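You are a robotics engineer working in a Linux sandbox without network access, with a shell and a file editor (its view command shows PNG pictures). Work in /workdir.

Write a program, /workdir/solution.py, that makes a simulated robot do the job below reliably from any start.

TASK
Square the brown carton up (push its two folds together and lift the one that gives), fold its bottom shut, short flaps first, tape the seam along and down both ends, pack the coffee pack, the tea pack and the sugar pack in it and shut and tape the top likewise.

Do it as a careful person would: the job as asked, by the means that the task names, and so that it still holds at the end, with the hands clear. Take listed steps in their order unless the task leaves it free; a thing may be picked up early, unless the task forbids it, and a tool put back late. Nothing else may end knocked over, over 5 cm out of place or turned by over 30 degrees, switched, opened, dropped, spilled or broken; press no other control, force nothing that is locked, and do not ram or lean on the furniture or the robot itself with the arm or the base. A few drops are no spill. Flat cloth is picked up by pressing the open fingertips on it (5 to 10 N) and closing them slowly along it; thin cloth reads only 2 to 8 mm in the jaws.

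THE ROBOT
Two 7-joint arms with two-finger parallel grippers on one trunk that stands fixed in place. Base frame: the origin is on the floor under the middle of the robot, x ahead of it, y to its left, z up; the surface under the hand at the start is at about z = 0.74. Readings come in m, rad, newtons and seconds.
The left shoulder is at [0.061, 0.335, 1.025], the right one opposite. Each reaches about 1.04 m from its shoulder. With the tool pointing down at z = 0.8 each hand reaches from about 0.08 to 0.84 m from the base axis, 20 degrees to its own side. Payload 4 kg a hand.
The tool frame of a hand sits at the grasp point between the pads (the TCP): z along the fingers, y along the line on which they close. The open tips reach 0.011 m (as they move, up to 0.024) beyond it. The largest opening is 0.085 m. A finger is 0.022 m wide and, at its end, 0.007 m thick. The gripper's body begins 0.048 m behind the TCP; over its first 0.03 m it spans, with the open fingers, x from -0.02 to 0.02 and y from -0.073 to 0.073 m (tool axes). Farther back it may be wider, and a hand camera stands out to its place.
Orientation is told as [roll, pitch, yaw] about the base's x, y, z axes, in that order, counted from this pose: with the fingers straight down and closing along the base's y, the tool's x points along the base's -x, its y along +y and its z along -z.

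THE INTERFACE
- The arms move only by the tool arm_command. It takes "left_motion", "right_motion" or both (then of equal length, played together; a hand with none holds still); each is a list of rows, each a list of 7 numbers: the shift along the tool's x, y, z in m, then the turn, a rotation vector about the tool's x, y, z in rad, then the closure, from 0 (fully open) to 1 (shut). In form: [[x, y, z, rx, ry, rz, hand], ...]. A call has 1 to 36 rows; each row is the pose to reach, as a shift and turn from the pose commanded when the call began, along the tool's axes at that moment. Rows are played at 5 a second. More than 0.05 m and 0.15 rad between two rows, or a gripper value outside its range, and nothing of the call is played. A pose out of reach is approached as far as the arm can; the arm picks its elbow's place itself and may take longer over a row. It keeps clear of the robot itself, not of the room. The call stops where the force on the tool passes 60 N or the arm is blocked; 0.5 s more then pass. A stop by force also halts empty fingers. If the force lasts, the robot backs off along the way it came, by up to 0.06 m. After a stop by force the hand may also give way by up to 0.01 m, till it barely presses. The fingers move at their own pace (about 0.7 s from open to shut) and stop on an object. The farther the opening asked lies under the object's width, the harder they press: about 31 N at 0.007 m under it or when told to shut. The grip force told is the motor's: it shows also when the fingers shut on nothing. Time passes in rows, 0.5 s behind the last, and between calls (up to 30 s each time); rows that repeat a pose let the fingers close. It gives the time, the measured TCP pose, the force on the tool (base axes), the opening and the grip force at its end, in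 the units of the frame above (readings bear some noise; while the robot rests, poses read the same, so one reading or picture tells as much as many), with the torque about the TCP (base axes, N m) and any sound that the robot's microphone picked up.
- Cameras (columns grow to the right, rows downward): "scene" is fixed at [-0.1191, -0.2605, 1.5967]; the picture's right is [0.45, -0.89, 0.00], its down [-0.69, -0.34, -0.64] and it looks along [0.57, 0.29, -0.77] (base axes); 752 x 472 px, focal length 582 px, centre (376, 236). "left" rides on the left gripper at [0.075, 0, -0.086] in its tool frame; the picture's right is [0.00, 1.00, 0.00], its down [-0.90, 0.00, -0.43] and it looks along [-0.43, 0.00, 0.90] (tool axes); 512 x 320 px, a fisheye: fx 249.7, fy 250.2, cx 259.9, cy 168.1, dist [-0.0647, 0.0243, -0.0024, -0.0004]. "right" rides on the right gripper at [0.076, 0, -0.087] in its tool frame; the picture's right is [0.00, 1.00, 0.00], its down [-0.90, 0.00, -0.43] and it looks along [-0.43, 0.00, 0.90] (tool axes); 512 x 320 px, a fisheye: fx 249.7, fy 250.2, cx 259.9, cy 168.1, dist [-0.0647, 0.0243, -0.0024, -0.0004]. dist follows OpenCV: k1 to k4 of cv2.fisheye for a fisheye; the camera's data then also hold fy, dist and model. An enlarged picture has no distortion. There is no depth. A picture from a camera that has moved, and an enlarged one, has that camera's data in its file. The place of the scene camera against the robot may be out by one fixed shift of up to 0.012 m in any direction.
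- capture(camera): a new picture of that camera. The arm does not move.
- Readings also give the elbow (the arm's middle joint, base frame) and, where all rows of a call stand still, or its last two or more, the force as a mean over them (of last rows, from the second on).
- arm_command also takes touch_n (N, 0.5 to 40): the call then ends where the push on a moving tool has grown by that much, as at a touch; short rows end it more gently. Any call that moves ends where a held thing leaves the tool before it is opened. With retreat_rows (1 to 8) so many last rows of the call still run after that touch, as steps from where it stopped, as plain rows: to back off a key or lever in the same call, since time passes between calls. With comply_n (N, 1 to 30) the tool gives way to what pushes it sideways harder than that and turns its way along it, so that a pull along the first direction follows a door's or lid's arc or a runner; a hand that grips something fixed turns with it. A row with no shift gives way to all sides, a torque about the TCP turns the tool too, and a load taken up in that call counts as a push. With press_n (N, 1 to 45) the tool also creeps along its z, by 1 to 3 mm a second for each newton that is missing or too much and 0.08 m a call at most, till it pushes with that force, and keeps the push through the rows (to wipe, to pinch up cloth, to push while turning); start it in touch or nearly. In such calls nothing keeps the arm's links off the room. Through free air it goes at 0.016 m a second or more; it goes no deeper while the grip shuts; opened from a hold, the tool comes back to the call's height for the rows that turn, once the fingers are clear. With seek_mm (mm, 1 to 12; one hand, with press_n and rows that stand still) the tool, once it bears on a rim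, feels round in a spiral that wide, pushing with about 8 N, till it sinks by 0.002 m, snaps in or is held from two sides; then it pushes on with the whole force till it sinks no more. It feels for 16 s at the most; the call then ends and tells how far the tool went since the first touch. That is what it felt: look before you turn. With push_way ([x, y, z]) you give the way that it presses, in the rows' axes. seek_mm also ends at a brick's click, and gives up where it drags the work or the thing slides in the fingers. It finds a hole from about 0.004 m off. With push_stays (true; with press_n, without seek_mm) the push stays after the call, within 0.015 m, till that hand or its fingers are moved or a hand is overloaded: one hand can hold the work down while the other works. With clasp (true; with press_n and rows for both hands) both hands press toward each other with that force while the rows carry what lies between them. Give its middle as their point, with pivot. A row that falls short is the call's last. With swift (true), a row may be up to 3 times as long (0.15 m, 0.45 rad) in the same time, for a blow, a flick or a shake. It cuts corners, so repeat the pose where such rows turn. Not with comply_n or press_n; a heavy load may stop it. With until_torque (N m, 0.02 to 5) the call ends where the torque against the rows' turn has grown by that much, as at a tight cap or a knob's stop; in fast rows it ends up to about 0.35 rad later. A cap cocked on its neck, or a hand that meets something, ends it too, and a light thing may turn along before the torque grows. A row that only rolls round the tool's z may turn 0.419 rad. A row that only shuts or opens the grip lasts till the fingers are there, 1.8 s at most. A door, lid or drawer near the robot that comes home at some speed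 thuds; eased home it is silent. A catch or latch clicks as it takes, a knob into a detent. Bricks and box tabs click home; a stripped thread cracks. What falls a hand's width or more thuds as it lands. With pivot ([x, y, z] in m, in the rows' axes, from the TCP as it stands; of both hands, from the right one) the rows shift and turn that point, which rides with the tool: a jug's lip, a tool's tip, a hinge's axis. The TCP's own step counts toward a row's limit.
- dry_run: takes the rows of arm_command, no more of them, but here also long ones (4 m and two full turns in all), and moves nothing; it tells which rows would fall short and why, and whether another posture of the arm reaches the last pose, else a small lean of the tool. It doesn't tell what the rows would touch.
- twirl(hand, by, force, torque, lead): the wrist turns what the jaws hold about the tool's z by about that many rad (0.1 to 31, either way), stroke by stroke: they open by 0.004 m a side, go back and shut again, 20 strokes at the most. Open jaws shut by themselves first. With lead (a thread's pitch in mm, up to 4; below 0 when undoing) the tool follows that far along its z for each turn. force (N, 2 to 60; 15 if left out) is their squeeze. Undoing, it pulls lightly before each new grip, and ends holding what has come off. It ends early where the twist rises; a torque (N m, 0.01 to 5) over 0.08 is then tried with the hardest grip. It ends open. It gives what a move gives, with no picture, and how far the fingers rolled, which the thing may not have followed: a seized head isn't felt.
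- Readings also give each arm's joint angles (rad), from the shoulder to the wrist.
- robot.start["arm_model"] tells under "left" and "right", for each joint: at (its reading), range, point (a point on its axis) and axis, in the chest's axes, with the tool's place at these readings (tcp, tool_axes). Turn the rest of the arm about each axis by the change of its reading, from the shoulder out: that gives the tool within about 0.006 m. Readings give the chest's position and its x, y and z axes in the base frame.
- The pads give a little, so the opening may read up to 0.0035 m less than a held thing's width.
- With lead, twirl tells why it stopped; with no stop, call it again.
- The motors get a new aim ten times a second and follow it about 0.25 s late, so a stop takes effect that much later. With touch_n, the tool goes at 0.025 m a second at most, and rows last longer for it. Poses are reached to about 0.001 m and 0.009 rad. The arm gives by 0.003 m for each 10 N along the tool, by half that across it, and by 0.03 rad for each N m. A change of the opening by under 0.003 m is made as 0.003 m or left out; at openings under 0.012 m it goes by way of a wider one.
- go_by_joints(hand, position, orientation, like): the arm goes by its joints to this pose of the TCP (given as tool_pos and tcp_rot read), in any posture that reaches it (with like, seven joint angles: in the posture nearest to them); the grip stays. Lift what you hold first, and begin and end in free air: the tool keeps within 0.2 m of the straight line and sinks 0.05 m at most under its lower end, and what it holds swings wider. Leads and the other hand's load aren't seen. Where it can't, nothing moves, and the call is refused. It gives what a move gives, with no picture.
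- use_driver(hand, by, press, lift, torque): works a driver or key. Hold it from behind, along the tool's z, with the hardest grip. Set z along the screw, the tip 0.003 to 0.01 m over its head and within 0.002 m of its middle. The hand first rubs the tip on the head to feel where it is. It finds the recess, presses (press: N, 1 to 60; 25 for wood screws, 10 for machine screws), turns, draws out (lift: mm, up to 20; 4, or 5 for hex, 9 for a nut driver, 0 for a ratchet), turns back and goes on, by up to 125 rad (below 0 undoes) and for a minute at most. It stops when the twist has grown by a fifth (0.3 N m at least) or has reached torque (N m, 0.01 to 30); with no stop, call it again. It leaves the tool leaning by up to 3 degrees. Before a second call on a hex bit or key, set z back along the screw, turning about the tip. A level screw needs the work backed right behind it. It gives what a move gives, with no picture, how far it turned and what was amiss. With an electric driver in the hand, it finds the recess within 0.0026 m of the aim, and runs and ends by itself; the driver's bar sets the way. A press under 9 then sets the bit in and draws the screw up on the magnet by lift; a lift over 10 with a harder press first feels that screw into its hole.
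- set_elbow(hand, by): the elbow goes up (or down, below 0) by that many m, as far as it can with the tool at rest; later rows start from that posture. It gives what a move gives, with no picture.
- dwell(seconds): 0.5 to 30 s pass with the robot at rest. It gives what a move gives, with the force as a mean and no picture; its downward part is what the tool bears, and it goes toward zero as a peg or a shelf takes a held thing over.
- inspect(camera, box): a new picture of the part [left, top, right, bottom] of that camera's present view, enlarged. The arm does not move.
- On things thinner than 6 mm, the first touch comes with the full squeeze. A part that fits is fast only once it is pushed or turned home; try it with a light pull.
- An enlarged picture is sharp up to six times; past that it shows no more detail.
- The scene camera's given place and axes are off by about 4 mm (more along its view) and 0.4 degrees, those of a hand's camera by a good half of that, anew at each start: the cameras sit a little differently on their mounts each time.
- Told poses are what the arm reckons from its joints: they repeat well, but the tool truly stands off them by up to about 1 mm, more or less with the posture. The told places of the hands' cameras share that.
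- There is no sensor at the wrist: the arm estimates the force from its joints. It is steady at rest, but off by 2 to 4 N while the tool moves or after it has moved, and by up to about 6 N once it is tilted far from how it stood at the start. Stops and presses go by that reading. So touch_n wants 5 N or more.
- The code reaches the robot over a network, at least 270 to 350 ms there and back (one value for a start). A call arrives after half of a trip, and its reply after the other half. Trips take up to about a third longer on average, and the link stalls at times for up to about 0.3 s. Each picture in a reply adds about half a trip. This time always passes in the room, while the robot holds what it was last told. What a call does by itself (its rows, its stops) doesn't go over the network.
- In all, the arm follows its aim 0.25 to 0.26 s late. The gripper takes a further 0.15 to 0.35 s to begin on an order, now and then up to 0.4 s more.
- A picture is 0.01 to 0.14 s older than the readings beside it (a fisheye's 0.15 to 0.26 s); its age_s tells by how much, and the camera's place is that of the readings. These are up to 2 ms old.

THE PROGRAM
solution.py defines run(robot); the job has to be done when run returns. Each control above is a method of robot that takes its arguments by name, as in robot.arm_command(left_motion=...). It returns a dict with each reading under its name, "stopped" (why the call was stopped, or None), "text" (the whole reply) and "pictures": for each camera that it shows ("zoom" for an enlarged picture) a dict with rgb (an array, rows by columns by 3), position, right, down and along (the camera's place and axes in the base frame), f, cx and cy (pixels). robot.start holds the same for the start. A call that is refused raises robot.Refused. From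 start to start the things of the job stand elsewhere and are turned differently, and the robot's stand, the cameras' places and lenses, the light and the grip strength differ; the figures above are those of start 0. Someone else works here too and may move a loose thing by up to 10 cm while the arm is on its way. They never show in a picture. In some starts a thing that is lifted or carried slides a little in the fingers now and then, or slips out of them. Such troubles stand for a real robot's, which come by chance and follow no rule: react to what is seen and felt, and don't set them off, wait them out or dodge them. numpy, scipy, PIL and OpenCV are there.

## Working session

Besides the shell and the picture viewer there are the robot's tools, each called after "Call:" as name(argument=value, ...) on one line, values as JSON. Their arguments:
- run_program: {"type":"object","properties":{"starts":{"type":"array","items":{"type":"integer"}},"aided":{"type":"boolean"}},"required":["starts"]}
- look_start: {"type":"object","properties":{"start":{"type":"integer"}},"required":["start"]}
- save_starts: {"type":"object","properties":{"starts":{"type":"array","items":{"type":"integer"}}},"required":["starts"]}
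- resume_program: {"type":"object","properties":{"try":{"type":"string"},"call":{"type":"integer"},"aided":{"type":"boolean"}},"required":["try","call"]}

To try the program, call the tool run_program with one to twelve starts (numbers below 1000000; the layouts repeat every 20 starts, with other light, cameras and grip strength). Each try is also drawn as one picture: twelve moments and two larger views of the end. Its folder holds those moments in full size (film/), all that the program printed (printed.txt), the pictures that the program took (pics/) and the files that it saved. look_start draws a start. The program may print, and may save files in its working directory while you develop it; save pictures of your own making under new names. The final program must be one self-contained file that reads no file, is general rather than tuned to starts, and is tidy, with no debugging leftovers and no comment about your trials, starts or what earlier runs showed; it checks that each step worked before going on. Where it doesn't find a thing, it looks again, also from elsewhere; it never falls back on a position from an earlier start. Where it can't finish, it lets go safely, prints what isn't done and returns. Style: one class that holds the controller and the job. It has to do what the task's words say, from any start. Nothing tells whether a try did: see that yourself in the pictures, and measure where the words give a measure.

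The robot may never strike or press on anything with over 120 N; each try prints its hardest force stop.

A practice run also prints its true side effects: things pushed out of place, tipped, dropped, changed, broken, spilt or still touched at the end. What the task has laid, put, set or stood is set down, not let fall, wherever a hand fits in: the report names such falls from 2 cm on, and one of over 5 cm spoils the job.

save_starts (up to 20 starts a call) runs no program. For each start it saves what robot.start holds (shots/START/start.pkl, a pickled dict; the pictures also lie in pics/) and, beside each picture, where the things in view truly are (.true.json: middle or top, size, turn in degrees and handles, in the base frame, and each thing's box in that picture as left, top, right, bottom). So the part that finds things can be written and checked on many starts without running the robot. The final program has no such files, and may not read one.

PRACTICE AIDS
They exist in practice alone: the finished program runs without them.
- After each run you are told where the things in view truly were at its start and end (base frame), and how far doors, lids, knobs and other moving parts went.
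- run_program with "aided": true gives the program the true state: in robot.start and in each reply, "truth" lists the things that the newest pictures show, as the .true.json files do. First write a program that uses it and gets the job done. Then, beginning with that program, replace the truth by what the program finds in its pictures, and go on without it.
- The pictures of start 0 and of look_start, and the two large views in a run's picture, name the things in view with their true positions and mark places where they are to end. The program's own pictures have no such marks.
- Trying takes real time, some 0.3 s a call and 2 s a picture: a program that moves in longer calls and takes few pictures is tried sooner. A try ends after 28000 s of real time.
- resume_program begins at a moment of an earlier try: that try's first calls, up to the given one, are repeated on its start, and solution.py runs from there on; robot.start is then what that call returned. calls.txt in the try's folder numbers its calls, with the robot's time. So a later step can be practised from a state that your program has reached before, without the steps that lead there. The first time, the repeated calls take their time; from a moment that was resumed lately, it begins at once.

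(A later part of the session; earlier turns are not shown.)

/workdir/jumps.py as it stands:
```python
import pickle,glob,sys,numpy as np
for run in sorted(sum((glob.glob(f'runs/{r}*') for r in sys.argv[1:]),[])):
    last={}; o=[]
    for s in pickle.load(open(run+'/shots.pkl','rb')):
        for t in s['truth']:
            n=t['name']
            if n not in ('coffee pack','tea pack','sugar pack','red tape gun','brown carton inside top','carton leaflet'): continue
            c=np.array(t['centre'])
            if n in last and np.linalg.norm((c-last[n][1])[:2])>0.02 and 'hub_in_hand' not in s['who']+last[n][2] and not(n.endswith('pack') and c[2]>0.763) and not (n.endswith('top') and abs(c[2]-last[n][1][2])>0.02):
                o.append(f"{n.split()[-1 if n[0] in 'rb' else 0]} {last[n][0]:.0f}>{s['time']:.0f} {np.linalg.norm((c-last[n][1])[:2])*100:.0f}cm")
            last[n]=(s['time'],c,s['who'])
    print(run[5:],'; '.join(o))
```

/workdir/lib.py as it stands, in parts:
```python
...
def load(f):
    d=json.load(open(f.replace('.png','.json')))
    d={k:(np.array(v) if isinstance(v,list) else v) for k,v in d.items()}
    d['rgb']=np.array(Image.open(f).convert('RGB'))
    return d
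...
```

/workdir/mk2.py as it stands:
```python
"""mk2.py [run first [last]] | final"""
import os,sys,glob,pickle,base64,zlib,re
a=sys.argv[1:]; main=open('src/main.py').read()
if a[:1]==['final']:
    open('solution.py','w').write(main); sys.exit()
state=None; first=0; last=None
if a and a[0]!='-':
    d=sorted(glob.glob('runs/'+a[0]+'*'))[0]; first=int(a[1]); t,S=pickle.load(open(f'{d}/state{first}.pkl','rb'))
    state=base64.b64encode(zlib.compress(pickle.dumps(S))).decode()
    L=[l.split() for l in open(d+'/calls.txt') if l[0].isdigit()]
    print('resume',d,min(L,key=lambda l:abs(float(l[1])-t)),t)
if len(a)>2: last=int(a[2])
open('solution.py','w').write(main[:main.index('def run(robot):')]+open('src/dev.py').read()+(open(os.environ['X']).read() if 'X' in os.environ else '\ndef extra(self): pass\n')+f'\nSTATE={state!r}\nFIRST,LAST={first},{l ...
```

Call:
run_program(starts=[180,182,187,188,192,199], aided=true)

```text
start 180: the program ran to its end; ended at 1638 s after 562 calls; force stops 0; side effects: none; picture: runs/062_start180/film.png
truly, at the start (base frame, m): brown carton middle [0.347, 0.003, 0.742], turned -96.0 degrees; coffee pack middle [0.525, 0.168, 0.76], turned -167.0 degrees; brown carton inside top [0.303, 0.008, 0.813], turned -96.0 degrees; tea pack middle [0.363, 0.199, 0.759], turned -129.0 degrees; sugar pack middle [0.533, 0.272, 0.756], turned 118.0 degrees; brown carton front top flap middle [0.433, -0.007, 0.742], turned to 0.0 degrees (shut 90.0, open 0.0); brown carton left top flap middle [0.432, 0.024, 0.748], turned to 0.0 degrees (shut 90.0, open 0.0); brown carton back top flap middle [0.417, -0.146, 0.751], turned to 0.0 degrees (shut 90.0, open 0.0); brown carton left wall middle [0.35, 0.033,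 0.748], turned to 2.0 degrees (shut 90.0, open 0.0); brown carton back wall middle [0.331, -0.136, 0.751], turned to 178.0 degrees (shut 90.0, open 0.0); carton leaflet middle [0.706, -0.094, 0.873], turned -94.0 degrees; serving board middle [0.43, 0.515, 0.748], turned -90.0 degrees; brown carton left bottom flap middle [0.268, 0.042, 0.748], turned to 0.0 degrees (shut 90.0, open 0.0); brown carton front bottom flap middle [0.261, 0.013, 0.742], turned to 0.0 degrees (shut 90.0, open 0.0); brown carton back bottom flap middle [0.245, -0.126, 0.751], turned to 0.0 degrees (shut 90.0, open 0.0); red tape gun middle [0.405, -0.36, 0.769], turned 6.0 degrees
truly, at the end (base frame, m): brown carton middle [0.487, 0.078, 0.792], turned -88.0 degrees; brown carton left top flap middle [0.414, 0.141, 0.839], turned to 89.9 degrees (shut 90.0, open 0.0); brown carton right top flap middle [0.416, 0.009, 0.839], turned to 89.9 degrees (shut 90.0, open 0.0); brown carton left wall middle [0.412, 0.177, 0.792], turned to 88.8 degrees (shut 90.0, open 0.0); brown carton front top flap middle [0.451, 0.077, 0.843], turned to 90.2 degrees (shut 90.0, open 0.0); brown carton right wall middle [0.418, -0.027, 0.792], turned to 88.8 degrees (shut 90.0, open 0.0); brown carton back top flap middle [0.379, 0.073, 0.843], turned to 90.2 degrees (shut 90.0, open 0.0); brown carton back wall middle [0.343, 0.072, 0.792], turned to 91.2 degrees (shut 90.0, open 0.0); red tape gun middle [0.407, -0.362, 0.769], turned 5.0 degrees; carton leaflet middle [0.723, -0.103, 0.873], turned -99.0 degrees; serving board middle [0.43, 0.515, 0.748], turned -90.0 degrees
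truly, parts that move: brown carton front top flap turns from 90 (shut) to 0 (open) degrees: 0 at the start, -0.6 to 90.5 on the way, 90.2 at the end; brown carton left top flap turns from 90 (shut) to 0 (open) degrees: 0 at the start, 0 to 105.2 on the way, 89.9 at the end; brown carton back top flap turns from 90 (shut) to 0 (open) degrees: 0 at the start, -0.4 to 90.3 on the way, 90.2 at the end; brown carton left wall turns from 90 (shut) to 0 (open) degrees: 2 at the start, 2 to 135 on the way, 88.8 at the end; brown carton back wall turns from 90 (shut) to 0 (open) degrees: 178 at the start, 45 to 178 on the way, 91.2 at the end; brown carton left bottom flap turns from 90 (shut) to 0 (open) degrees: 0 at the start, 0 to 149 on the way, 89.7 at the end; brown carton front bottom flap turns from 90 (shut) to 0 (open) degrees: 0 at the start, 0 to 90.3 on the way, 90 at the end; brown carton back bottom flap turns from 90 (shut) to 0 (open) degrees: 0 at the start, 0 to 90.3 on the way, 90 at the end
all done

start 182: the program ran to its end; ended at 1598 s after 532 calls; force stops 0; side effects: none; picture: runs/062_start182/film.png
truly, at the start (base frame, m): brown carton middle [0.597, -0.014, 0.742], turned -86.0 degrees; coffee pack middle [0.437, 0.176, 0.76], turned 91.0 degrees; brown carton inside top [0.552, -0.017, 0.813], turned -86.0 degrees; tea pack middle [0.696, 0.23, 0.759], turned -75.0 degrees; sugar pack middle [0.563, 0.228, 0.756], turned -179.0 degrees; brown carton back bottom flap middle [0.52, -0.16, 0.751], turned to 0.0 degrees (shut 90.0, open 0.0); brown carton back wall middle [0.607, -0.154, 0.751], turned to 178.0 degrees (shut 90.0, open 0.0); brown carton right bottom flap middle [0.526, -0.189, 0.744], turned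 to -0.0 degrees (shut 90.0, open 0.0); brown carton front bottom flap middle [0.511, -0.02, 0.742], turned to 0.0 degrees (shut 90.0, open 0.0); brown carton left bottom flap middle [0.513, 0.01, 0.748], turned to 0.0 degrees (shut 90.0, open 0.0); brown carton right wall middle [0.609, -0.184, 0.744], turned to 2.0 degrees (shut 90.0, open 0.0); brown carton left wall middle [0.595, 0.016, 0.748], turned to 2.0 degrees (shut 90.0, open 0.0); brown carton back top flap middle [0.693, -0.148, 0.751], turned to 0.0 degrees (shut 90.0, open 0.0); brown carton right top flap middle [0.691, -0.178, 0.744], turned to -0.0 degrees (shut 90.0, open 0.0); brown carton front top flap middle [0.683, -0.008, 0.742], turned to 0.0 degrees (shut 90.0, open 0.0); brown carton left top flap middle [0.677, 0.022, 0.748], turned to 0.0 degrees (shut 90.0, open 0.0)
truly, at the end (base frame, m): brown carton middle [0.591, 0.074, 0.792], turned -89.0 degrees; brown carton left top flap middle [0.519, 0.139, 0.839], turned to 89.9 degrees (shut 90.0, open 0.0); brown carton right top flap middle [0.52, 0.007, 0.839], turned to 89.9 degrees (shut 90.0, open 0.0); brown carton left wall middle [0.518, 0.175, 0.792], turned to 89.7 degrees (shut 90.0, open 0.0); brown carton right wall middle [0.521, -0.029, 0.792], turned to 89.7 degrees (shut 90.0, open 0.0); brown carton front top flap middle [0.556, 0.074, 0.843], turned to 90.2 degrees (shut 90.0, open 0.0); brown carton back top flap middle [0.483, 0.072, 0.843], turned to 90.2 degrees (shut 90.0, open 0.0); brown carton back wall middle [0.448, 0.072, 0.792], turned to 90.3 degrees (shut 90.0, open 0.0); red tape gun middle [0.535, -0.339, 0.769], turned 4.0 degrees; carton leaflet middle [0.834, -0.115, 0.873], turned -86.0 degrees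; serving board middle [0.58, 0.515, 0.748], turned -90.0 degrees
truly, parts that move: brown carton back bottom flap turns from 90 (shut) to 0 (open) degrees: 0 at the start, 0 to 90.3 on the way, 90 at the end; brown carton back wall turns from 90 (shut) to 0 (open) degrees: 178 at the start, 45 to 178 on the way, 90.3 at the end; brown carton right bottom flap turns from 90 (shut) to 0 (open) degrees: -0 at the start, -0 to 148.1 on the way, 89.7 at the end; brown carton front bottom flap turns from 90 (shut) to 0 (open) degrees: 0 at the start, 0 to 90.3 on the way, 90 at the end; brown carton left bottom flap turns from 90 (shut) to 0 (open) degrees: 0 at the start, 0 to 147.7 on the way, 89.7 at the end; brown carton right wall turns from 90 (shut) to 0 (open) degrees: 2 at the start, 2 to 135 on the way, 89.7 at the end; brown carton left wall turns from 90 (shut) to 0 (open) degrees: 2 at the start, 2 to 135 on the way, 89.7 at the end; brown carton back top flap turns from 90 (shut) to 0 (open) degrees: 0 at the start, -0.2 to 90.3 on the way, 90.2 at the end
all done

start 187: the program ran to its end; ended at 1856 s after 640 calls; force stops 0; side effects: none; picture: runs/062_start187/film.png
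truly, at the start (base frame, m): brown carton middle [0.493, -0.123, 0.742], turned -54.0 degrees; coffee pack middle [0.43, 0.086, 0.76], turned -125.0 degrees; brown carton inside top [0.456, -0.149, 0.813], turned -54.0 degrees; tea pack middle [0.608, 0.074, 0.759], turned 173.0 degrees; sugar pack middle [0.652, 0.199, 0.756], turned 62.0 degrees; brown carton back bottom flap middle [0.504, -0.287, 0.751], turned to 0.0 degrees (shut 90.0, open 0.0); brown carton back wall middle [0.574, -0.237, 0.751], turned to 178.0 degrees (shut 90.0, open 0.0); brown carton front bottom flap middle [0.422, -0.173, 0.742], turned to 0.0 degrees (shut 90.0, open 0.0); brown carton left bottom flap middle [0.408, -0.147, 0.748], turned to 0.0 degrees (shut 90.0, open 0.0); serving board middle [0.58, 0.415, 0.748], turned -90.0 degrees; brown carton left wall middle [0.475, -0.099, 0.748], turned to 2.0 degrees (shut 90.0, open 0.0); brown carton back top flap middle [0.644, -0.187, 0.751], turned to 0.0 degrees (shut 90.0, open 0.0); brown carton front top flap middle [0.563, -0.073, 0.742], turned to 0.0 degrees (shut 90.0, open 0.0); brown carton left top flap middle [0.542, -0.051, 0.748], turned to 0.0 degrees (shut 90.0, open 0.0); carton leaflet middle [0.85, -0.133, 0.873], turned -84.0 degrees
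truly, at the end (base frame, m): brown carton middle [0.592, -0.028, 0.792], turned -91.0 degrees; brown carton right top flap middle [0.518, -0.094, 0.839], turned to 89.8 degrees (shut 90.0, open 0.0); brown carton left top flap middle [0.521, 0.039, 0.839], turned to 89.8 degrees (shut 90.0, open 0.0); brown carton right wall middle [0.518, -0.129, 0.792], turned to 89.4 degrees (shut 90.0, open 0.0); brown carton left wall middle [0.522, 0.074, 0.792], turned to 89.4 degrees (shut 90.0, open 0.0); brown carton front top flap middle [0.556, -0.028, 0.843], turned to 90.1 degrees (shut 90.0, open 0.0); brown carton back top flap middle [0.484, -0.028, 0.843], turned to 90.0 degrees (shut 90.0, open 0.0); brown carton back wall middle [0.448, -0.027, 0.792], turned to 90.6 degrees (shut 90.0, open 0.0); serving board middle [0.58, 0.415, 0.748], turned -90.0 degrees; carton leaflet middle [0.85, -0.133, 0.873], turned -84.0 degrees
truly, parts that move: brown carton back bottom flap turns from 90 (shut) to 0 (open) degrees: 0 at the start, 0 to 90.3 on the way, 90 at the end; brown carton back wall turns from 90 (shut) to 0 (open) degrees: 178 at the start, 45 to 178 on the way, 90.6 at the end; brown carton front bottom flap turns from 90 (shut) to 0 (open) degrees: 0 at the start, 0 to 90.3 on the way, 90 at the end; brown carton left bottom flap turns from 90 (shut) to 0 (open) degrees: 0 at the start, 0 to 148.9 on the way, 89.7 at the end; brown carton left wall turns from 90 (shut) to 0 (open) degrees: 2 at the start, 2 to 135 on the way, 89.4 at the end; brown carton back top flap turns from 90 (shut) to 0 (open) degrees: 0 at the start, -0.4 to 90.3 on the way, 90 at the end; brown carton front top flap turns from 90 (shut) to 0 (open) degrees: 0 at the start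, -0.6 to 90.4 on the way, 90.1 at the end; brown carton left top flap turns from 90 (shut) to 0 (open) degrees: 0 at the start, 0 to 105.2 on the way, 89.8 at the end
The hands look for the tape gun, because the tape gun is not at its place.

start 188: the program ran to its end; ended at 1766 s after 595 calls; force stops 0; side effects: none; picture: runs/062_start188/film.png
truly, at the start (base frame, m): brown carton middle [0.551, -0.068, 0.742], turned -81.0 degrees; coffee pack middle [0.409, 0.087, 0.76], turned 87.0 degrees; brown carton inside top [0.507, -0.075, 0.813], turned -81.0 degrees; tea pack middle [0.469, 0.196, 0.759], turned -149.0 degrees; sugar pack middle [0.679, 0.097, 0.756], turned -84.0 degrees; brown carton back bottom flap middle [0.489, -0.22, 0.751], turned to 0.0 degrees (shut 90.0, open 0.0); brown carton back wall middle [0.574, -0.206, 0.751], turned to 178.0 degrees (shut 90.0, open 0.0); brown carton front bottom flap middle [0.466, -0.082, 0.742], turned to 0.0 degrees (shut 90.0, open 0.0); brown carton left bottom flap middle [0.465, -0.051, 0.748], turned to 0.0 degrees (shut 90.0, open 0.0); brown carton back top flap middle [0.659, -0.192, 0.751], turned to 0.0 degrees (shut 90.0, open 0.0); brown carton left wall middle [0.546, -0.038, 0.748], turned to 2.0 degrees (shut 90.0, open 0.0); brown carton front top flap middle [0.636, -0.054, 0.742], turned to 0.0 degrees (shut 90.0, open 0.0); red tape gun middle [0.555, -0.404, 0.769], turned 26.0 degrees; brown carton left top flap middle [0.628, -0.025, 0.748], turned to 0.0 degrees (shut 90.0, open 0.0); carton leaflet middle [0.834, -0.135, 0.873], turned -90.0 degrees; serving board middle [0.53, 0.465, 0.748], turned -90.0 degrees
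truly, at the end (base frame, m): brown carton middle [0.589, 0.024, 0.792], turned -89.0 degrees; brown carton left top flap middle [0.516, 0.088, 0.839], turned to 89.9 degrees (shut 90.0, open 0.0); brown carton right top flap middle [0.518, -0.044, 0.839], turned to 89.9 degrees (shut 90.0, open 0.0); brown carton left wall middle [0.515, 0.124, 0.792], turned to 89.2 degrees (shut 90.0, open 0.0); brown carton right wall middle [0.519, -0.08, 0.792], turned to 89.2 degrees (shut 90.0, open 0.0); brown carton front top flap middle [0.553, 0.023, 0.843], turned to 90.2 degrees (shut 90.0, open 0.0); brown carton back top flap middle [0.481, 0.02, 0.843], turned to 90.2 degrees (shut 90.0, open 0.0); brown carton back wall middle [0.445, 0.02, 0.792], turned to 90.8 degrees (shut 90.0, open 0.0); red tape gun middle [0.555, -0.407, 0.769], turned 25.0 degrees; carton leaflet middle [0.834, -0.135, 0.873], turned -90.0 degrees; serving board middle [0.53, 0.465, 0.748], turned -90.0 degrees
truly, parts that move: brown carton back bottom flap turns from 90 (shut) to 0 (open) degrees: 0 at the start, 0 to 90.3 on the way, 90 at the end; brown carton back wall turns from 90 (shut) to 0 (open) degrees: 178 at the start, 45 to 178 on the way, 90.8 at the end; brown carton front bottom flap turns from 90 (shut) to 0 (open) degrees: 0 at the start, 0 to 90.3 on the way, 90 at the end; brown carton left bottom flap turns from 90 (shut) to 0 (open) degrees: 0 at the start, 0 to 148.3 on the way, 89.7 at the end; brown carton back top flap turns from 90 (shut) to 0 (open) degrees: 0 at the start, -0.4 to 90.3 on the way, 90.2 at the end; brown carton left wall turns from 90 (shut) to 0 (open) degrees: 2 at the start, 2 to 135 on the way, 89.2 at the end; brown carton front top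 flap turns from 90 (shut) to 0 (open) degrees: 0 at the start, -1 to 90.9 on the way, 90.2 at the end; brown carton left top flap turns from 90 (shut) to 0 (open) degrees: 0 at the start, 0 to 105.4 on the way, 89.9 at the end
The sugar slipped out of the hand; looking for it.
The coffee slipped out of the hand; looking for it.

start 192: the program ran to its end; ended at 1657 s after 533 calls; force stops 0; side effects: none; picture: runs/062_start192/film.png
truly, at the start (base frame, m): coffee pack middle [0.369, 0.11, 0.76], turned 2.0 degrees; brown carton inside top [0.504, -0.056, 0.813], turned -103.0 degrees; tea pack middle [0.356, 0.227, 0.759], turned 166.0 degrees; sugar pack middle [0.531, 0.14, 0.756], turned -40.0 degrees; brown carton back wall middle [0.515, -0.202, 0.751], turned to 178.0 degrees (shut 90.0, open 0.0); brown carton right wall middle [0.508, -0.232, 0.744], turned to 2.0 degrees (shut 90.0, open 0.0); brown carton back bottom flap middle [0.431, -0.182, 0.751], turned to 0.0 degrees (shut 90.0, open 0.0); brown carton back top flap middle [0.599, -0.222, 0.751], turned to 0.0 degrees (shut 90.0, open 0.0); brown carton right bottom flap middle [0.428, -0.212, 0.744], turned to -0.0 degrees (shut 90.0, open 0.0); red tape gun middle [0.507, -0.392, 0.769], turned 25.0 degrees; brown carton left wall middle [0.554, -0.037, 0.748], turned to 2.0 degrees (shut 90.0, open 0.0); brown carton front bottom flap middle [0.464, -0.046, 0.742], turned to 0.0 degrees (shut 90.0, open 0.0); brown carton front top flap middle [0.631, -0.086, 0.742], turned to 0.0 degrees (shut 90.0, open 0.0); brown carton left bottom flap middle [0.474, -0.018, 0.748], turned to 0.0 degrees (shut 90.0, open 0.0); brown carton left top flap middle [0.635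, -0.056, 0.748], turned to 0.0 degrees (shut 90.0, open 0.0); carton leaflet middle [0.784, -0.135, 0.873], turned -90.0 degrees
truly, at the end (base frame, m): brown carton middle [0.547, 0.027, 0.792], turned -89.0 degrees; brown carton left top flap middle [0.474, 0.092, 0.839], turned to 89.9 degrees (shut 90.0, open 0.0); brown carton right top flap middle [0.476, -0.04, 0.839], turned to 89.9 degrees (shut 90.0, open 0.0); brown carton left wall middle [0.473, 0.128, 0.792], turned to 89.8 degrees (shut 90.0, open 0.0); brown carton right wall middle [0.477, -0.076, 0.792], turned to 89.8 degrees (shut 90.0, open 0.0); brown carton front top flap middle [0.511, 0.027, 0.843], turned to 90.2 degrees (shut 90.0, open 0.0); brown carton back top flap middle [0.439, 0.025, 0.843], turned to 90.2 degrees (shut 90.0, open 0.0); brown carton back wall middle [0.403, 0.024, 0.792], turned to 90.2 degrees (shut 90.0, open 0.0); red tape gun middle [0.505, -0.39, 0.769], turned 26.0 degrees; carton leaflet middle [0.784, -0.135, 0.873], turned -90.0 degrees; serving board middle [0.48, 0.465, 0.748], turned -90.0 degrees
truly, parts that move: brown carton back wall turns from 90 (shut) to 0 (open) degrees: 178 at the start, 45 to 178 on the way, 90.2 at the end; brown carton right wall turns from 90 (shut) to 0 (open) degrees: 2 at the start, 2 to 135 on the way, 89.8 at the end; brown carton back bottom flap turns from 90 (shut) to 0 (open) degrees: 0 at the start, 0 to 90.3 on the way, 90 at the end; brown carton back top flap turns from 90 (shut) to 0 (open) degrees: 0 at the start, -0.3 to 90.3 on the way, 90.2 at the end; brown carton right bottom flap turns from 90 (shut) to 0 (open) degrees: -0 at the start, -0 to 149 on the way, 89.7 at the end; brown carton left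 wall turns from 90 (shut) to 0 (open) degrees: 2 at the start, 2 to 135 on the way, 89.8 at the end; brown carton front bottom flap turns from 90 (shut) to 0 (open) degrees: 0 at the start, 0 to 90.3 on the way, 90 at the end; brown carton front top flap turns from 90 (shut) to 0 (open) degrees: 0 at the start, -1.2 to 91.4 on the way, 90.2 at the end
all done

start 199: the program ran to its end; ended at 1645 s after 570 calls; force stops 0; side effects: none; picture: runs/062_start199/film.png
truly, at the start (base frame, m): brown carton middle [0.458, -0.002, 0.742], turned -81.0 degrees; coffee pack middle [0.4, 0.173, 0.76], turned 105.0 degrees; brown carton inside top [0.414, -0.01, 0.813], turned -81.0 degrees; tea pack middle [0.643, 0.199, 0.759], turned -14.0 degrees; sugar pack middle [0.666, -0.033, 0.756], turned -90.0 degrees; brown carton back wall middle [0.48, -0.141, 0.751], turned to 178.0 degrees (shut 90.0, open 0.0); brown carton right wall middle [0.485, -0.171, 0.744], turned to 2.0 degrees (shut 90.0, open 0.0); brown carton back top flap middle [0.566, -0.127, 0.751], turned to 0.0 degrees (shut 90.0, open 0.0); brown carton right top flap middle [0.566, -0.157, 0.744], turned to -0.0 degrees (shut 90.0, open 0.0); brown carton back bottom flap middle [0.395, -0.154, 0.751], turned to 0.0 degrees (shut 90.0, open 0.0); brown carton right bottom flap middle [0.404, -0.183, 0.744], turned to -0.0 degrees (shut 90.0, open 0.0); red tape gun middle [0.552, -0.362, 0.769], turned 5.0 degrees; brown carton front top flap middle [0.543, 0.011, 0.742], turned to 0.0 degrees (shut 90.0, open 0.0); brown carton left wall middle [0.453, 0.027, 0.748], turned to 2.0 degrees (shut 90.0, open 0.0); brown carton left top flap middle [0.535, 0.04,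 0.748], turned to 0.0 degrees (shut 90.0, open 0.0); serving board middle [0.53, 0.465, 0.748], turned -90.0 degrees
truly, at the end (base frame, m): brown carton middle [0.592, 0.031, 0.792], turned -89.0 degrees; brown carton left top flap middle [0.519, 0.094, 0.839], turned to 89.9 degrees (shut 90.0, open 0.0); brown carton right top flap middle [0.521, -0.038, 0.839], turned to 89.9 degrees (shut 90.0, open 0.0); brown carton left wall middle [0.518, 0.13, 0.792], turned to 89.0 degrees (shut 90.0, open 0.0); brown carton right wall middle [0.522, -0.074, 0.792], turned to 89.0 degrees (shut 90.0, open 0.0); brown carton front top flap middle [0.556, 0.03, 0.843], turned to 90.2 degrees (shut 90.0, open 0.0); brown carton back top flap middle [0.484, 0.026, 0.843], turned to 90.2 degrees (shut 90.0, open 0.0); brown carton back wall middle [0.448, 0.025, 0.792], turned to 91.0 degrees (shut 90.0, open 0.0); red tape gun middle [0.555, -0.368, 0.769], turned 4.0 degrees; carton leaflet middle [0.834, -0.135, 0.873], turned -90.0 degrees; serving board middle [0.53, 0.465, 0.748], turned -90.0 degrees
truly, parts that move: brown carton back wall turns from 90 (shut) to 0 (open) degrees: 178 at the start, 45.2 to 178 on the way, 91 at the end; brown carton right wall turns from 90 (shut) to 0 (open) degrees: 2 at the start, 2 to 134.8 on the way, 89 at the end; brown carton back top flap turns from 90 (shut) to 0 (open) degrees: 0 at the start, -0.6 to 90.3 on the way, 90.2 at the end; brown carton right top flap turns from 90 (shut) to 0 (open) degrees: -0 at the start, -2 to 106.6 on the way, 89.9 at the end; brown carton back bottom flap turns from 90 (shut) to 0 (open) degrees: 0 at the start, 0 to 90.3 on the way, 90 at the end; brown carton right bottom flap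 turns from 90 (shut) to 0 (open) degrees: -0 at the start, -0 to 147.4 on the way, 89.7 at the end; brown carton front top flap turns from 90 (shut) to 0 (open) degrees: 0 at the start, -0.1 to 90.3 on the way, 90.2 at the end; brown carton left wall turns from 90 (shut) to 0 (open) degrees: 2 at the start, 2 to 134.8 on the way, 89 at the end
The sugar slipped out of the hand; looking for it.
```

```bash
cd /workdir; for s in 180 182 187 188 192 199; do echo == $s; grep -E "spot|forced|reach|STOP|cost|REFUSED|NUDGE" runs/062_start$s/log.txt | sed -e 's/F\[[^]]*\] w[0-9.]*//g; s/approached as far as the arm can//' | cut -c1-230 | head -14; done; python3 jumps.py 062 | cut -c1-200 | head -30
```

```text
== 180
30 spot [0.395 0.005 0.74 ] edge 0.21 left 0.365
30 forced [0.415 0.07  0.74 ]
192   . open_out l[0.4082, 0.2006, 0.7665]  ! STOP stopped in row 5 (right hand): the held thing left the tool; the commanded pose is now the measured one
256   . roll_over l[0.4178, 0.195, 0.9085]  r[0.4181, -0.0548, 0.908]  ! STOP stopped in row 10 (right hand): the held thing left the tool; the commanded pose is now the measured one
266   . roll_over l[0.4118, 0.2038, 0.8652]  r[0.4112, -0.0631, 0.8645]  ! STOP stopped in row 6 (left hand): the held thing left the tool; the commanded pose is now the measured one
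495   . tape l[0.3597, 0.1136, 0.9833]  ! STOP stopped in row 3 (left hand): the held thing left the tool; the commanded pose is now the measured one
848   . roll_over l[0.4203, 0.2058, 0.8269]  r[0.42, -0.0662, 0.8261]  ! STOP stopped in row 6 (left hand): the held thing left the tool; the commanded pose is now the measured one
916 NUDGE coffee
1242   . fold_long l[0.4195, 0.0975, 0.8957]  ! STOP stopped in row 4 (left hand): the held thing left the tool; the commanded pose is now the measured one
1318   . tape l[0.3599, 0.1178, 0.9142]  ! STOP stopped in row 3 (left hand): the held thing left the tool; the commanded pose is now the measured one
1535   . tape l[0.3594, 0.1196, 0.9152]  ! STOP stopped in row 3 (left hand): the held thing left the tool; the commanded pose is now the measured one
== 182
29 spot [0.485 0.025 0.74 ] edge 0.36 left 0.365
29 forced [0.52 0.07 0.74]
275   . roll_over l[0.5168, 0.2049, 0.8649]  r[0.5165, -0.0643, 0.8643]  ! STOP stopped in row 6 (left hand): the held thing left the tool; the commanded pose is now the measured one
506   . tape l[0.4618, 0.1085, 0.9836]  ! STOP stopped in row 3 (left hand): the held thing left the tool; the commanded pose is now the measured one
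725   . tape l[0.4616, 0.112, 0.9838]  ! STOP stopped in row 3 (left hand): the held thing left the tool; the commanded pose is now the measured one
864   . roll_over l[0.525, 0.2058, 0.8263]  r[0.5247, -0.0658, 0.8266]  ! STOP stopped in row 6 (left hand): the held thing left the tool; the commanded pose is now the measured one
1276   . tape l[0.4611, 0.1133, 0.9146]  ! STOP stopped in row 3 (left hand): the held thing left the tool; the commanded pose is now the measured one
== 187
37 spot [ 0.485 -0.115  0.74 ] edge 0.36 left 0.27
37 forced [ 0.52  -0.025  0.74 ]
229   . open_out l[0.5204, 0.1125, 0.7661]  ! STOP stopped in row 5 (right hand): the held thing left the tool; the commanded pose is now the measured one
300   . roll_over l[0.5171, 0.1101, 0.8653]  r[0.5171, -0.1599, 0.8648]  ! STOP stopped in row 6 (left hand): the held thing left the tool; the commanded pose is now the measured one
305 REFUSED approach go_by_joints left it found no way there; nothing moved
756   . tape l[0.4617, 0.0223, 0.984]  ! STOP stopped in row 3 (left hand): the held thing left the tool; the commanded pose is now the measured one
982   . tape l[0.4616, 0.0212, 0.9831]  ! STOP stopped in row 3 (left hand): the held thing left the tool; the commanded pose is now the measured one
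1120   . roll_over l[0.525, 0.1105, 0.8271]  r[0.5253, -0.1603, 0.8269]  ! STOP stopped in row 6 (left hand): the held thing left the tool; the commanded pose is now the measured one
1752   . tape l[0.4616, 0.0223, 0.9149]  ! STOP stopped in row 3 (left hand): the held thing left the tool; the commanded pose is now the measured one
== 188
37 spot [ 0.45 -0.03  0.74] edge 0.31 left 0.315
37 forced [0.518 0.02  0.74 ]
69   . put l[0.6821, 0.1048, 0.8452]  ! STOP stopped in row 5 (left hand): the held thing left the tool; the commanded pose is now the measured one
303   . open_out l[0.5235, 0.154, 0.766]  ! STOP stopped in row 5 (right hand): the held thing left the tool; the commanded pose is now the measured one
310   . open_out r[0.5202, 0.0075, 0.8627]  ! STOP stopped in row 12 (right hand): the held thing left the tool; the commanded pose is now the measured one
364   . roll_over l[0.5288, 0.1375, 0.9001]  r[0.5242, -0.1177, 0.9011]  ! STOP stopped in row 6 (right hand): the held thing left the tool; the commanded pose is now the measured one
376   . roll_over l[0.5144, 0.1471, 0.8649]  r[0.5145, -0.1073, 0.8646]  ! STOP stopped in row 6 (left hand): the held thing left the tool; the commanded pose is now the measured one
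830   . tape l[0.4603, 0.0646, 0.9838]  ! STOP stopped in row 3 (left hand): the held thing left the tool; the commanded pose is now the measured one
968   . roll_over l[0.5234, 0.1559, 0.8266]  r[0.523, -0.1162, 0.8268]  ! STOP stopped in row 6 (right hand): the held thing left the tool; the commanded pose is now the measured one
1023   . put l[0.388, 0.2645, 0.9691]  ! heard: thud | STOP stopped in row 7 (left hand): the held thing left the tool; the commanded pose is now the measured one
1437   . tape l[0.4607, 0.0671, 0.9146]  ! STOP stopped in row 3 (left hand): the held thing left the tool; the commanded pose is now the measured one
1659   . tape l[0.46, 0.066, 0.9149]  ! STOP stopped in row 3 (left hand): the held thing left the tool; the commanded pose is now the measured one
== 192
37 spot [ 0.45  -0.015  0.74 ] edge 0.26 left 0.32
37 forced [0.475 0.025 0.74 ]
220   . open_out r[0.4763, 0.0187, 0.8595]  ! STOP stopped in row 12 (right hand): the held thing left the tool; the commanded pose is now the measured one
287   . roll_over l[0.4717, 0.1598, 0.8645]  r[0.4717, -0.1106, 0.8648]  ! STOP stopped in row 6 (left hand): the held thing left the tool; the commanded pose is now the measured one
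526   . tape l[0.4161, 0.0722, 0.9829]  ! STOP stopped in row 3 (left hand): the held thing left the tool; the commanded pose is now the measured one
899   . roll_over l[0.4811, 0.1608, 0.8271]  r[0.4801, -0.1104, 0.8271]  ! STOP stopped in row 6 (right hand): the held thing left the tool; the commanded pose is now the measured one
1548   . tape l[0.4159, 0.0725, 0.9158]  ! STOP stopped in row 3 (left hand): the held thing left the tool; the commanded pose is now the measured one
== 199
37 spot [ 0.45  -0.005  0.74 ] edge 0.31 left 0.32
37 forced [0.52  0.025 0.74 ]
238   . open_out r[0.5166, 0.0178, 0.8604]  ! STOP stopped in row 12 (right hand): the held thing left the tool; the commanded pose is now the measured one
301   . roll_over l[0.5169, 0.1598, 0.8643]  r[0.5168, -0.1091, 0.8648]  ! STOP stopped in row 6 (left hand): the held thing left the tool; the commanded pose is now the measured one
525   . tape l[0.4631, 0.0648, 0.9833]  ! STOP stopped in row 3 (left hand): the held thing left the tool; the commanded pose is now the measured one
871   . roll_over l[0.5256, 0.1612, 0.826]  r[0.5249, -0.1106, 0.8268]  ! STOP stopped in row 6 (left hand): the held thing left the tool; the commanded pose is now the measured one
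1028   . put l[0.7064, 0.2774, 0.9749]  ! heard: thud | STOP stopped in row 8 (left hand): the held thing left the tool; the commanded pose is now the measured one
1543   . tape l[0.4618, 0.072, 0.915]  ! STOP stopped in row 3 (left hand): the held thing left the tool; the commanded pose is now the measured one
062_start180 tea 45>63 9cm; coffee 72>91 12cm; coffee 891>901 6cm; coffee 916>949 2cm
062_start182 sugar 47>66 6cm; coffee 79>100 33cm
062_start187 coffee 51>70 15cm; tea 79>99 23cm
062_start188 sugar 121>141 7cm; coffee 152>172 18cm; tea 181>200 4cm
062_start192 sugar 56>76 10cm; coffee 85>105 30cm
062_start199 sugar 58>78 32cm; coffee 88>108 15cm; tea 116>134 8cm
```

```bash
cd /workdir && cat > tmp/lf.py <<'EOF'
import pickle,glob,sys
for d in sorted(glob.glob('runs/'+sys.argv[1]+'*')):
    try: S=pickle.load(open(d+'/shots.pkl','rb'))
    except Exception: continue
    last={}; out=[]
    for s in S:
        for t in s['truth']:
            if t['name'] in ('carton leaflet','serving board','setting leaflet'):
                k=(t['centre'][0],t['centre'][1],round(t['yaw']))
                if t['name'] in last and last[t['name']][1]!=k: out.append(f"{t['name']} {last[t['name']][0]:.0f}>{s['time']:.0f} {last[t['name']][1]}>{k} {s['who'][1:]}")
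                last[t['name']]=(s['time'],k)
    if out: print(d,*out,sep='\n   ')
EOF
for r in 057 058 061 062; do python3 tmp/lf.py $r; done; awk '$1>=880 && $1<=960' runs/062_start180/log.txt | cut -c1-200
```

```text
runs/058_start159
   carton leaflet 60>580 (0.834, -0.135, -90)>(0.837, -0.133, -89) ['find_gun', 'bring_gun_home', 'lay_strip']
runs/062_start180
   carton leaflet 908>916 (0.706, -0.094, -94)>(0.723, -0.102, -99) ['strayed', 'take', 'carry']
   carton leaflet 956>995 (0.723, -0.102, -99)>(0.723, -0.103, -99) ['look_at', 'look_at', 'find_carton']
891 find coffee True [0.635, 0.203, -0.01] [0.98, 0.34, 0.23, 0.22] err [-3.5, -2.0] -0.6
898   . take l[0.6473, 0.2022, 0.7942] F[-2.7, -1.3, 3.3] w0.0724 ! touch
901   . take l[0.6476, 0.2026, 0.903] F[-0.8, -0.6, 0.4] w0.0719
901 find coffee True [0.678, 0.159, 0.01] [1.0, 0.29, 0.27, 0.21] err [-1.5, -2.5] -0.4
908 find coffee True [0.678, 0.159, -0.006] [0.99, 0.32, 0.26, 0.12] err [-1.8, -2.5] -1.4
913   . take l[0.6899, 0.1591, 0.8201] F[-3.9, -1.8, 0.6] w0.0719 ! touch
916   . take l[0.6919, 0.1584, 0.9049] F[-0.4, -0.4, 0.0] w0.0719
916 find coffee True [0.678, 0.158, 0.005] [1.0, 0.33, 0.31, 0.21] err [-1.5, -2.5] -0.7
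916 NUDGE coffee
933   . nudge l[0.6779, 0.1778, 0.8048] F[-0.6, -0.8, 0.0] w0.0 ! touch
936   . nudge l[0.6799, 0.1993, 0.8048] F[-0.9, -3.4, 3.4] w0.0
938   . nudge l[0.6785, 0.2005, 0.9512] F[-2.7, 0.8, -1.3] w0.0
949 find coffee True [0.68, 0.18, 0.01] [0.99, 0.75, 0.53, 0.41] err [-2.5, -3.0] 0.6 (0.09, 0.052, 0.04, 0) 0.76
956 find coffee True [0.68, 0.181, 0.0] [1.0, 0.68, 0.51, 0.4] err [-1.5, -2.5] 0.0 (0.09, 0.052, 0.04, 0) 0.76
```

```bash
cd /workdir && cp src/main.py tmp/main_062.py && cat > tmp/lint.py <<'EOF'
import ast,re,sys
src=open('src/main.py').read(); T=ast.parse(src)
words=re.findall(r'\w+',src)
import collections; C=collections.Counter(words)
for n in ast.walk(T):
    if isinstance(n,(ast.FunctionDef,ast.ClassDef)) and C[n.name]<2: print('unused',n.name)
for n in T.body:
    if isinstance(n,ast.Assign):
        for x in ast.walk(n.targets[0]):
            if isinstance(x,ast.Name) and C[x.id]<2: print('unused const',x.id)
attrs=collections.defaultdict(set)
for n in ast.walk(T):
    if isinstance(n,ast.Attribute) and isinstance(n.value,ast.Name) and n.value.id=='self': attrs[n.attr].add(type(n.ctx).__name__)
print('store only',[a for a,c in attrs.items() if 'Load' not in c])
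for f in ast.walk(T):
    if isinstance(f,ast.FunctionDef):
        st={x.id for x in ast.walk(f) if isinstance(x,ast.Name) and isinstance(x.ctx,ast.Store)}|{a.arg for a in f.args.args}
        ld={x.id for x in ast.walk(f) if isinstance(x,ast.Name) and isinstance(x.ctx,ast.Load)}
        if st-ld-{'_'}: print('unused local',f.name,st-ld-{'_'})
cls=[n for n in T.body if isinstance(n,ast.ClassDef)][-1]
print('no doc:',[(f.name,f.end_lineno-f.lineno) for f in [*T.body,*cls.body] if isinstance(f,ast.FunctionDef) and not ast.get_docstring(f)])
L=src.split('\n'); print('long',collections.Counter(len(l)//5*5 for l in L if len(l)>120), len(L))
for i,l in enumerate(L):
    if len(l)>int(sys.argv[1]): print(i+1,len(l),l)
EOF
python3 tmp/lint.py 124; grep -n "#" src/main.py | grep -v "# ----"
```

```text
unused __init__
store only []
unused local best_place {'self'}
unused local gun_grip {'self'}
no doc: [('vec', 1), ('unit', 1), ('turn', 3), ('rotvec', 1), ('heading', 1), ('wrap', 1), ('moved', 1), ('closure', 1), ('block', 1), ('ring', 1), ('lookup', 2), ('run', 1), ('__init__', 20), ('call', 3), ('measured', 1), ('resync', 1), ('opening', 1), ('force', 1), ('rise', 3), ('move', 1), ('both', 1), ('shift', 1), ('spread', 1), ('jaws', 1), ('release', 2), ('stand_aside', 1), ('look', 1), ('balanced', 2), ('look_at', 1), ('sweep', 1), ('flat_goal', 1), ('gap_to_others', 1), ('in_carton', 1), ('flat', 1), ('quarter_turn', 3), ('shut', 6), ('turn_upright', 3), ('gun_grip', 1), ('gun_at_home', 1), ('bring_gun_home', 14), ('lay_strip', 13), ('steps', 9), ('run', 11)]
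long Counter({120: 19, 125: 18, 130: 10, 135: 2}) 1395
264 125         return vec(*self.now[hand + "_tool_pos"]), Rotation.from_euler("xyz", self.now[hand + "_tcp_rot"]).as_matrix() @ DOWN
447 125         self.approach({hand: [(vec(x, y, CLEAR + 0.05 - 0.004 * lean), leaning(SIDE[hand] * Y, lean, SIDE[hand] * Y), 0.085)]
484 133         stances = [(length, width, height, 0), (length, height, width, 0), (height, width, length, 0), (length, width, height, 0.04)]
490 128         """Note where the flat carton, the gun or a pack shows in these views, within some cells of the map; tell if it does."""
551 126             pixels = np.vstack([sample(v, v["rgb"], GRID[40:130, 60:240]).reshape(-1, 3) for v in views if v["hand"] == hand])
572 130         self.room = cv2.morphologyEx(stone.astype(np.uint8), cv2.MORPH_CLOSE, np.ones((7, 7), np.uint8)).astype(bool) & self.bench
578 127         """Choose where the carton will stand: within reach of both arms, clear of the edge, the gun and what stands behind."""
627 125         """The errand that takes a pack where it is in nobody's way, is easy to take again and leaves room for the others."""
632 127         cost += (4 / (30 + free.sum() - cv2.boxFilter(free, -1, (41, 41), normalize=False)) + 0.3 * np.maximum(0, 0.1 - inside)
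635 128         return vec(*GRID.reshape(-1, 3)[cost.argmin(), :2], 0), 0.0, [(end, offset) for end in (0, np.pi) for offset in offsets]
644 133             astray = [name for name in PACKS if name in self.fallen or lookup(self.trouble(name), self.places[name]) > 0.003 * tries]
690 132                 cramped = np.maximum(0, vec(0.065, 0.04, 0.04) - lookup(room, a + np.outer((0, 0.04, 0.08), heading(facing)))).sum()
740 136             camera = max(map(heading, np.arange(16) * np.pi / 8), key=lambda way: lookup(room, top + np.outer((0.02, 0.04), way)).sum())
883 130                 point = right_fold(angle) + (0.0005 - np.interp(angle, [6, 12, 30, 60, 100], [0, 0.001, 0.002, 0.003, 0.005])) * Z
907 125             self.both(lambda h: [tips(h, *step) for step in ((12, 0.016), (20, 0.01), (30, 0.007), (40, 0.006))], speed=0.03)
916 132         self.follow({"left": [tips("left", opened)] * 2, "right": [astride(opened, 0.004, 0.075), astride(opened + 5)]}, speed=0.04)
944 125         """Clasp the end walls at height `start`, turn the carton about the line between the hands and set it on the spot."""
966 125         self.both(lambda h: [pose(h, here, start + 0.04, roll_from, 30, squeeze), pose(h, here, air, roll_from, 15, squeeze),
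969 130         self.both(lambda h: [pose(h, there, air, roll_to, last_tilt / 2, squeeze), turned(h, 0.02, squeeze)], speed=0.1, spin=0.4)
1042 130         self.approach({h: [(on_table(place, vec(0.127 * SIDE[h], 0, rim + 0.15)), axes(-Z, -SIDE[h] * Y), 0.085)] for h in HANDS})
1124 128         """Poses that turn the gun from lying at its home to upright, a length from the carton, its nose just over the table."""
1199 133         turning = min(([(over - 0.07 * Y + height * Z, axes(-Z, heading(yaw))) for yaw in np.linspace(self.places["gun"][2], end, 5)]
1200 125                        for end in (-np.pi / 2, 3 * np.pi / 2)), key=lambda poses: self.posture("right", [(p, R), *poses])[1])
1204 127         self.move("right", (p + 0.25 * Z, R), moved(self.overhead("right", (p, R)), (height - 0.35) * Z), *turning, speed=0.12)
1265 128             ahead = (x - (self.p["right"] + self.R["right"] @ ROLLER - on_table(place)) @ heading(place[2])) * heading(place[2])
1267 131             self.move("right", *still, moved(still[0], ahead), speed=0.03, press_n=press, push_way=(-Z @ self.R["right"]).tolist())
1271 127             """Roll up the far wall and over its edge while the left hand holds the carton; tell if the tape is being drawn."""
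1293 129             press = float(np.clip(14 + misses / 2 + self.force("right")[2], 8, 22))     # 10 N more than the gun reads in the air
1298 135                 self.move("right", gun(-0.088, 0.03), (p, turn(Y, rad(20)) @ R), speed=0.1)     # drawn away and tipped, the tape parts
1318 125         ends = {view["hand"]: redder(view, [vec(SIDE[view["hand"]] * LONG, 0, rim - down) for down in (0.012, 0.022, 0.032)])
18:CLEAR = TABLE + 0.35                    # above this height the hands travel freely
19:WRIST = 0.309                           # from the wrist to the grasp point
21:LONG, SHORT = 0.1018, 0.0718            # from the carton's middle to the middle of its end and side walls
22:BOARD = 0.0035                          # the thickness of its card
23:BOTTOM_RIM, TOP_RIM = 0.173, 0.1045     # height of the upper creases: standing on the top flaps, and on the bottom
29:GRIP_FROM_HUB = np.array([-0.070, -0.0265, 0.030])    # in the axes of the gun as it lies, from the table up
30:HANDLE_END = np.array([-0.156, 0.0265, 0.028])        # likewise, where it lies plate up
31:HUB = np.array([0.070, -0.0265, -0.028])              # these three in the axes of the hand that holds it
35:COLOURS = {"red": (2, 15, 0.16, 0.06), "brown": (31, 8, 0.24, 0.06),    # hue, its spread, least saturation and value
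37:SWEEPS = ((0.45, 0.05), (0.54, 0.12), (0.36, 0.12))     # how far ahead and how much wider the hands look over the table
241:        self.held = dict.fromkeys(HANDS, 0.0)           # the width of what each hand holds
244:        self.cast = dict.fromkeys(HANDS, np.ones(3))    # the colour cast of each camera
245:        self.places = {}                                # where each thing was last seen or put
246:        self.stances = {}                               # each pack's length, width and height as it stands, and its floor
247:        self.fallen = set()                             # the packs that may not be lying flat on the table
248:        self.bench = self.room = self.tall = None       # maps: the table top, its free part, what stands up on it
250:        self.upturned = False                           # whether the gun was last seen lying plate up
251:        self.slid = np.zeros(3)                         # how far the gun's hub has moved since it was gripped
252:        self.strips = [False, False]                    # whether a whole strip was laid from each end of the seam
396:            if stop and np.linalg.norm(self.p[hand] - self.measured(hand)[0]) > 0.0025:     # a stop ends the press of both
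1067:        if packed:      # the short flaps could not be bent far, so one hand keeps them down at first
1272:            wall = np.interp(self.now["right_grip_force"], [20, 28], [0.097, 0.102]) - 0.001 * misses   # weak jaws give way
1293:            press = float(np.clip(14 + misses / 2 + self.force("right")[2], 8, 22))     # 10 N more than the gun reads in the air
1298:                self.move("right", gun(-0.088, 0.03), (p, turn(Y, rad(20)) @ R), speed=0.1)     # drawn away and tipped, the tape parts
```

```bash
cd /workdir && awk 'length>120 && length<=124 {print NR": "$0}' src/main.py; cat tmp/ed.py
```

```text
246:         self.stances = {}                               # each pack's length, width and height as it stands, and its floor
375:             seconds = max(max(np.linalg.norm(shift) / speed, np.linalg.norm(w) / spin) for _, _, shift, w in legs.values())
386:         motions = {hand + "_motion": [[*(p - self.p[hand]) @ self.R[hand], *rotvec(self.R[hand].T @ R), closure(opening)]
396:             if stop and np.linalg.norm(self.p[hand] - self.measured(hand)[0]) > 0.0025:     # a stop ends the press of both
562:         stone = np.any([cv2.morphologyEx(s.astype(np.uint8), cv2.MORPH_OPEN, np.ones((5, 5), np.uint8)) for s in stone], 0)
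616:         lacks += [0.105 - np.linalg.norm(GRID - on_table(self.places[other]), axis=2) for other in PACKS if other != name]
673:         Each choice tells how far the camera's side ends turned from the target, and how far toward that side the grip is.
682:         inward = 0.25 * (on_table(self.places["carton"]) - on_table(target)) if lookup(self.carton_cells(), target) else 0
727:         """Press on a pack that the jaws cannot get at, and slide it toward the carton's middle line or toward more room."""
768:         self.places[name], self.stances[name] = vec(p[0], p[1], wrap(np.arctan2(R[1, 0], R[0, 0]))), (*PACKS[name][1], 0)
814:             if fit([view], [tint(view, PACKS[name][0], 0.025)], block(*PACKS[name][1], floor), target, 0.018, 0.2)[1] > 0.3:
906:             self.both(lambda h: [tips(h, *step) for step in ((2, -0.008), (2, 0.005), (6, 0.007), (6, 0.016))], speed=0.02)
911:             self.both(lambda h: [tips(h, a, np.interp(a, [50, 90], [0.005, 0.002])) for a in range(50, 91, 10)], speed=0.04)
1045:             flap = [[on_table(place, vec(SIDE[hand] * LONG, y, rim + z)) for y in (-0.03, 0, 0.03)] for z in (0.045, 0.06)]
1135:         """Take a gun that does not lie flat by the middle of its handle, draw it off what it leans on and tip it over."""
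1191:         """Lift the upturned gun by its handle's end, so that it swings down in the jaws, and lay it on its other side."""
1233:         return not self.upturned and (abs(wrap(self.places["gun"] - self.gun_home, 2 * np.pi)) < (0.02, 0.02, 0.15)).all()
1247:             self.move("right", (self.p["right"] + up, self.R["right"]), moved(home, up), moved(home, 0.02 * Z), speed=0.15)
1272:             wall = np.interp(self.now["right_grip_force"], [20, 28], [0.097, 0.102]) - 0.001 * misses   # weak jaws give way
s=open('src/main.py').read()
def rep(a,b,n=1):
    global s
    assert s.count(a)==n,(s.count(a),a); s=s.replace(a,b)
def between(a,b,new):
    global s
    i=s.index(a); j=s.index(b,i); s=s[:i]+new+s[j:]
def save(): open('src/main.py','w').write(s)
```

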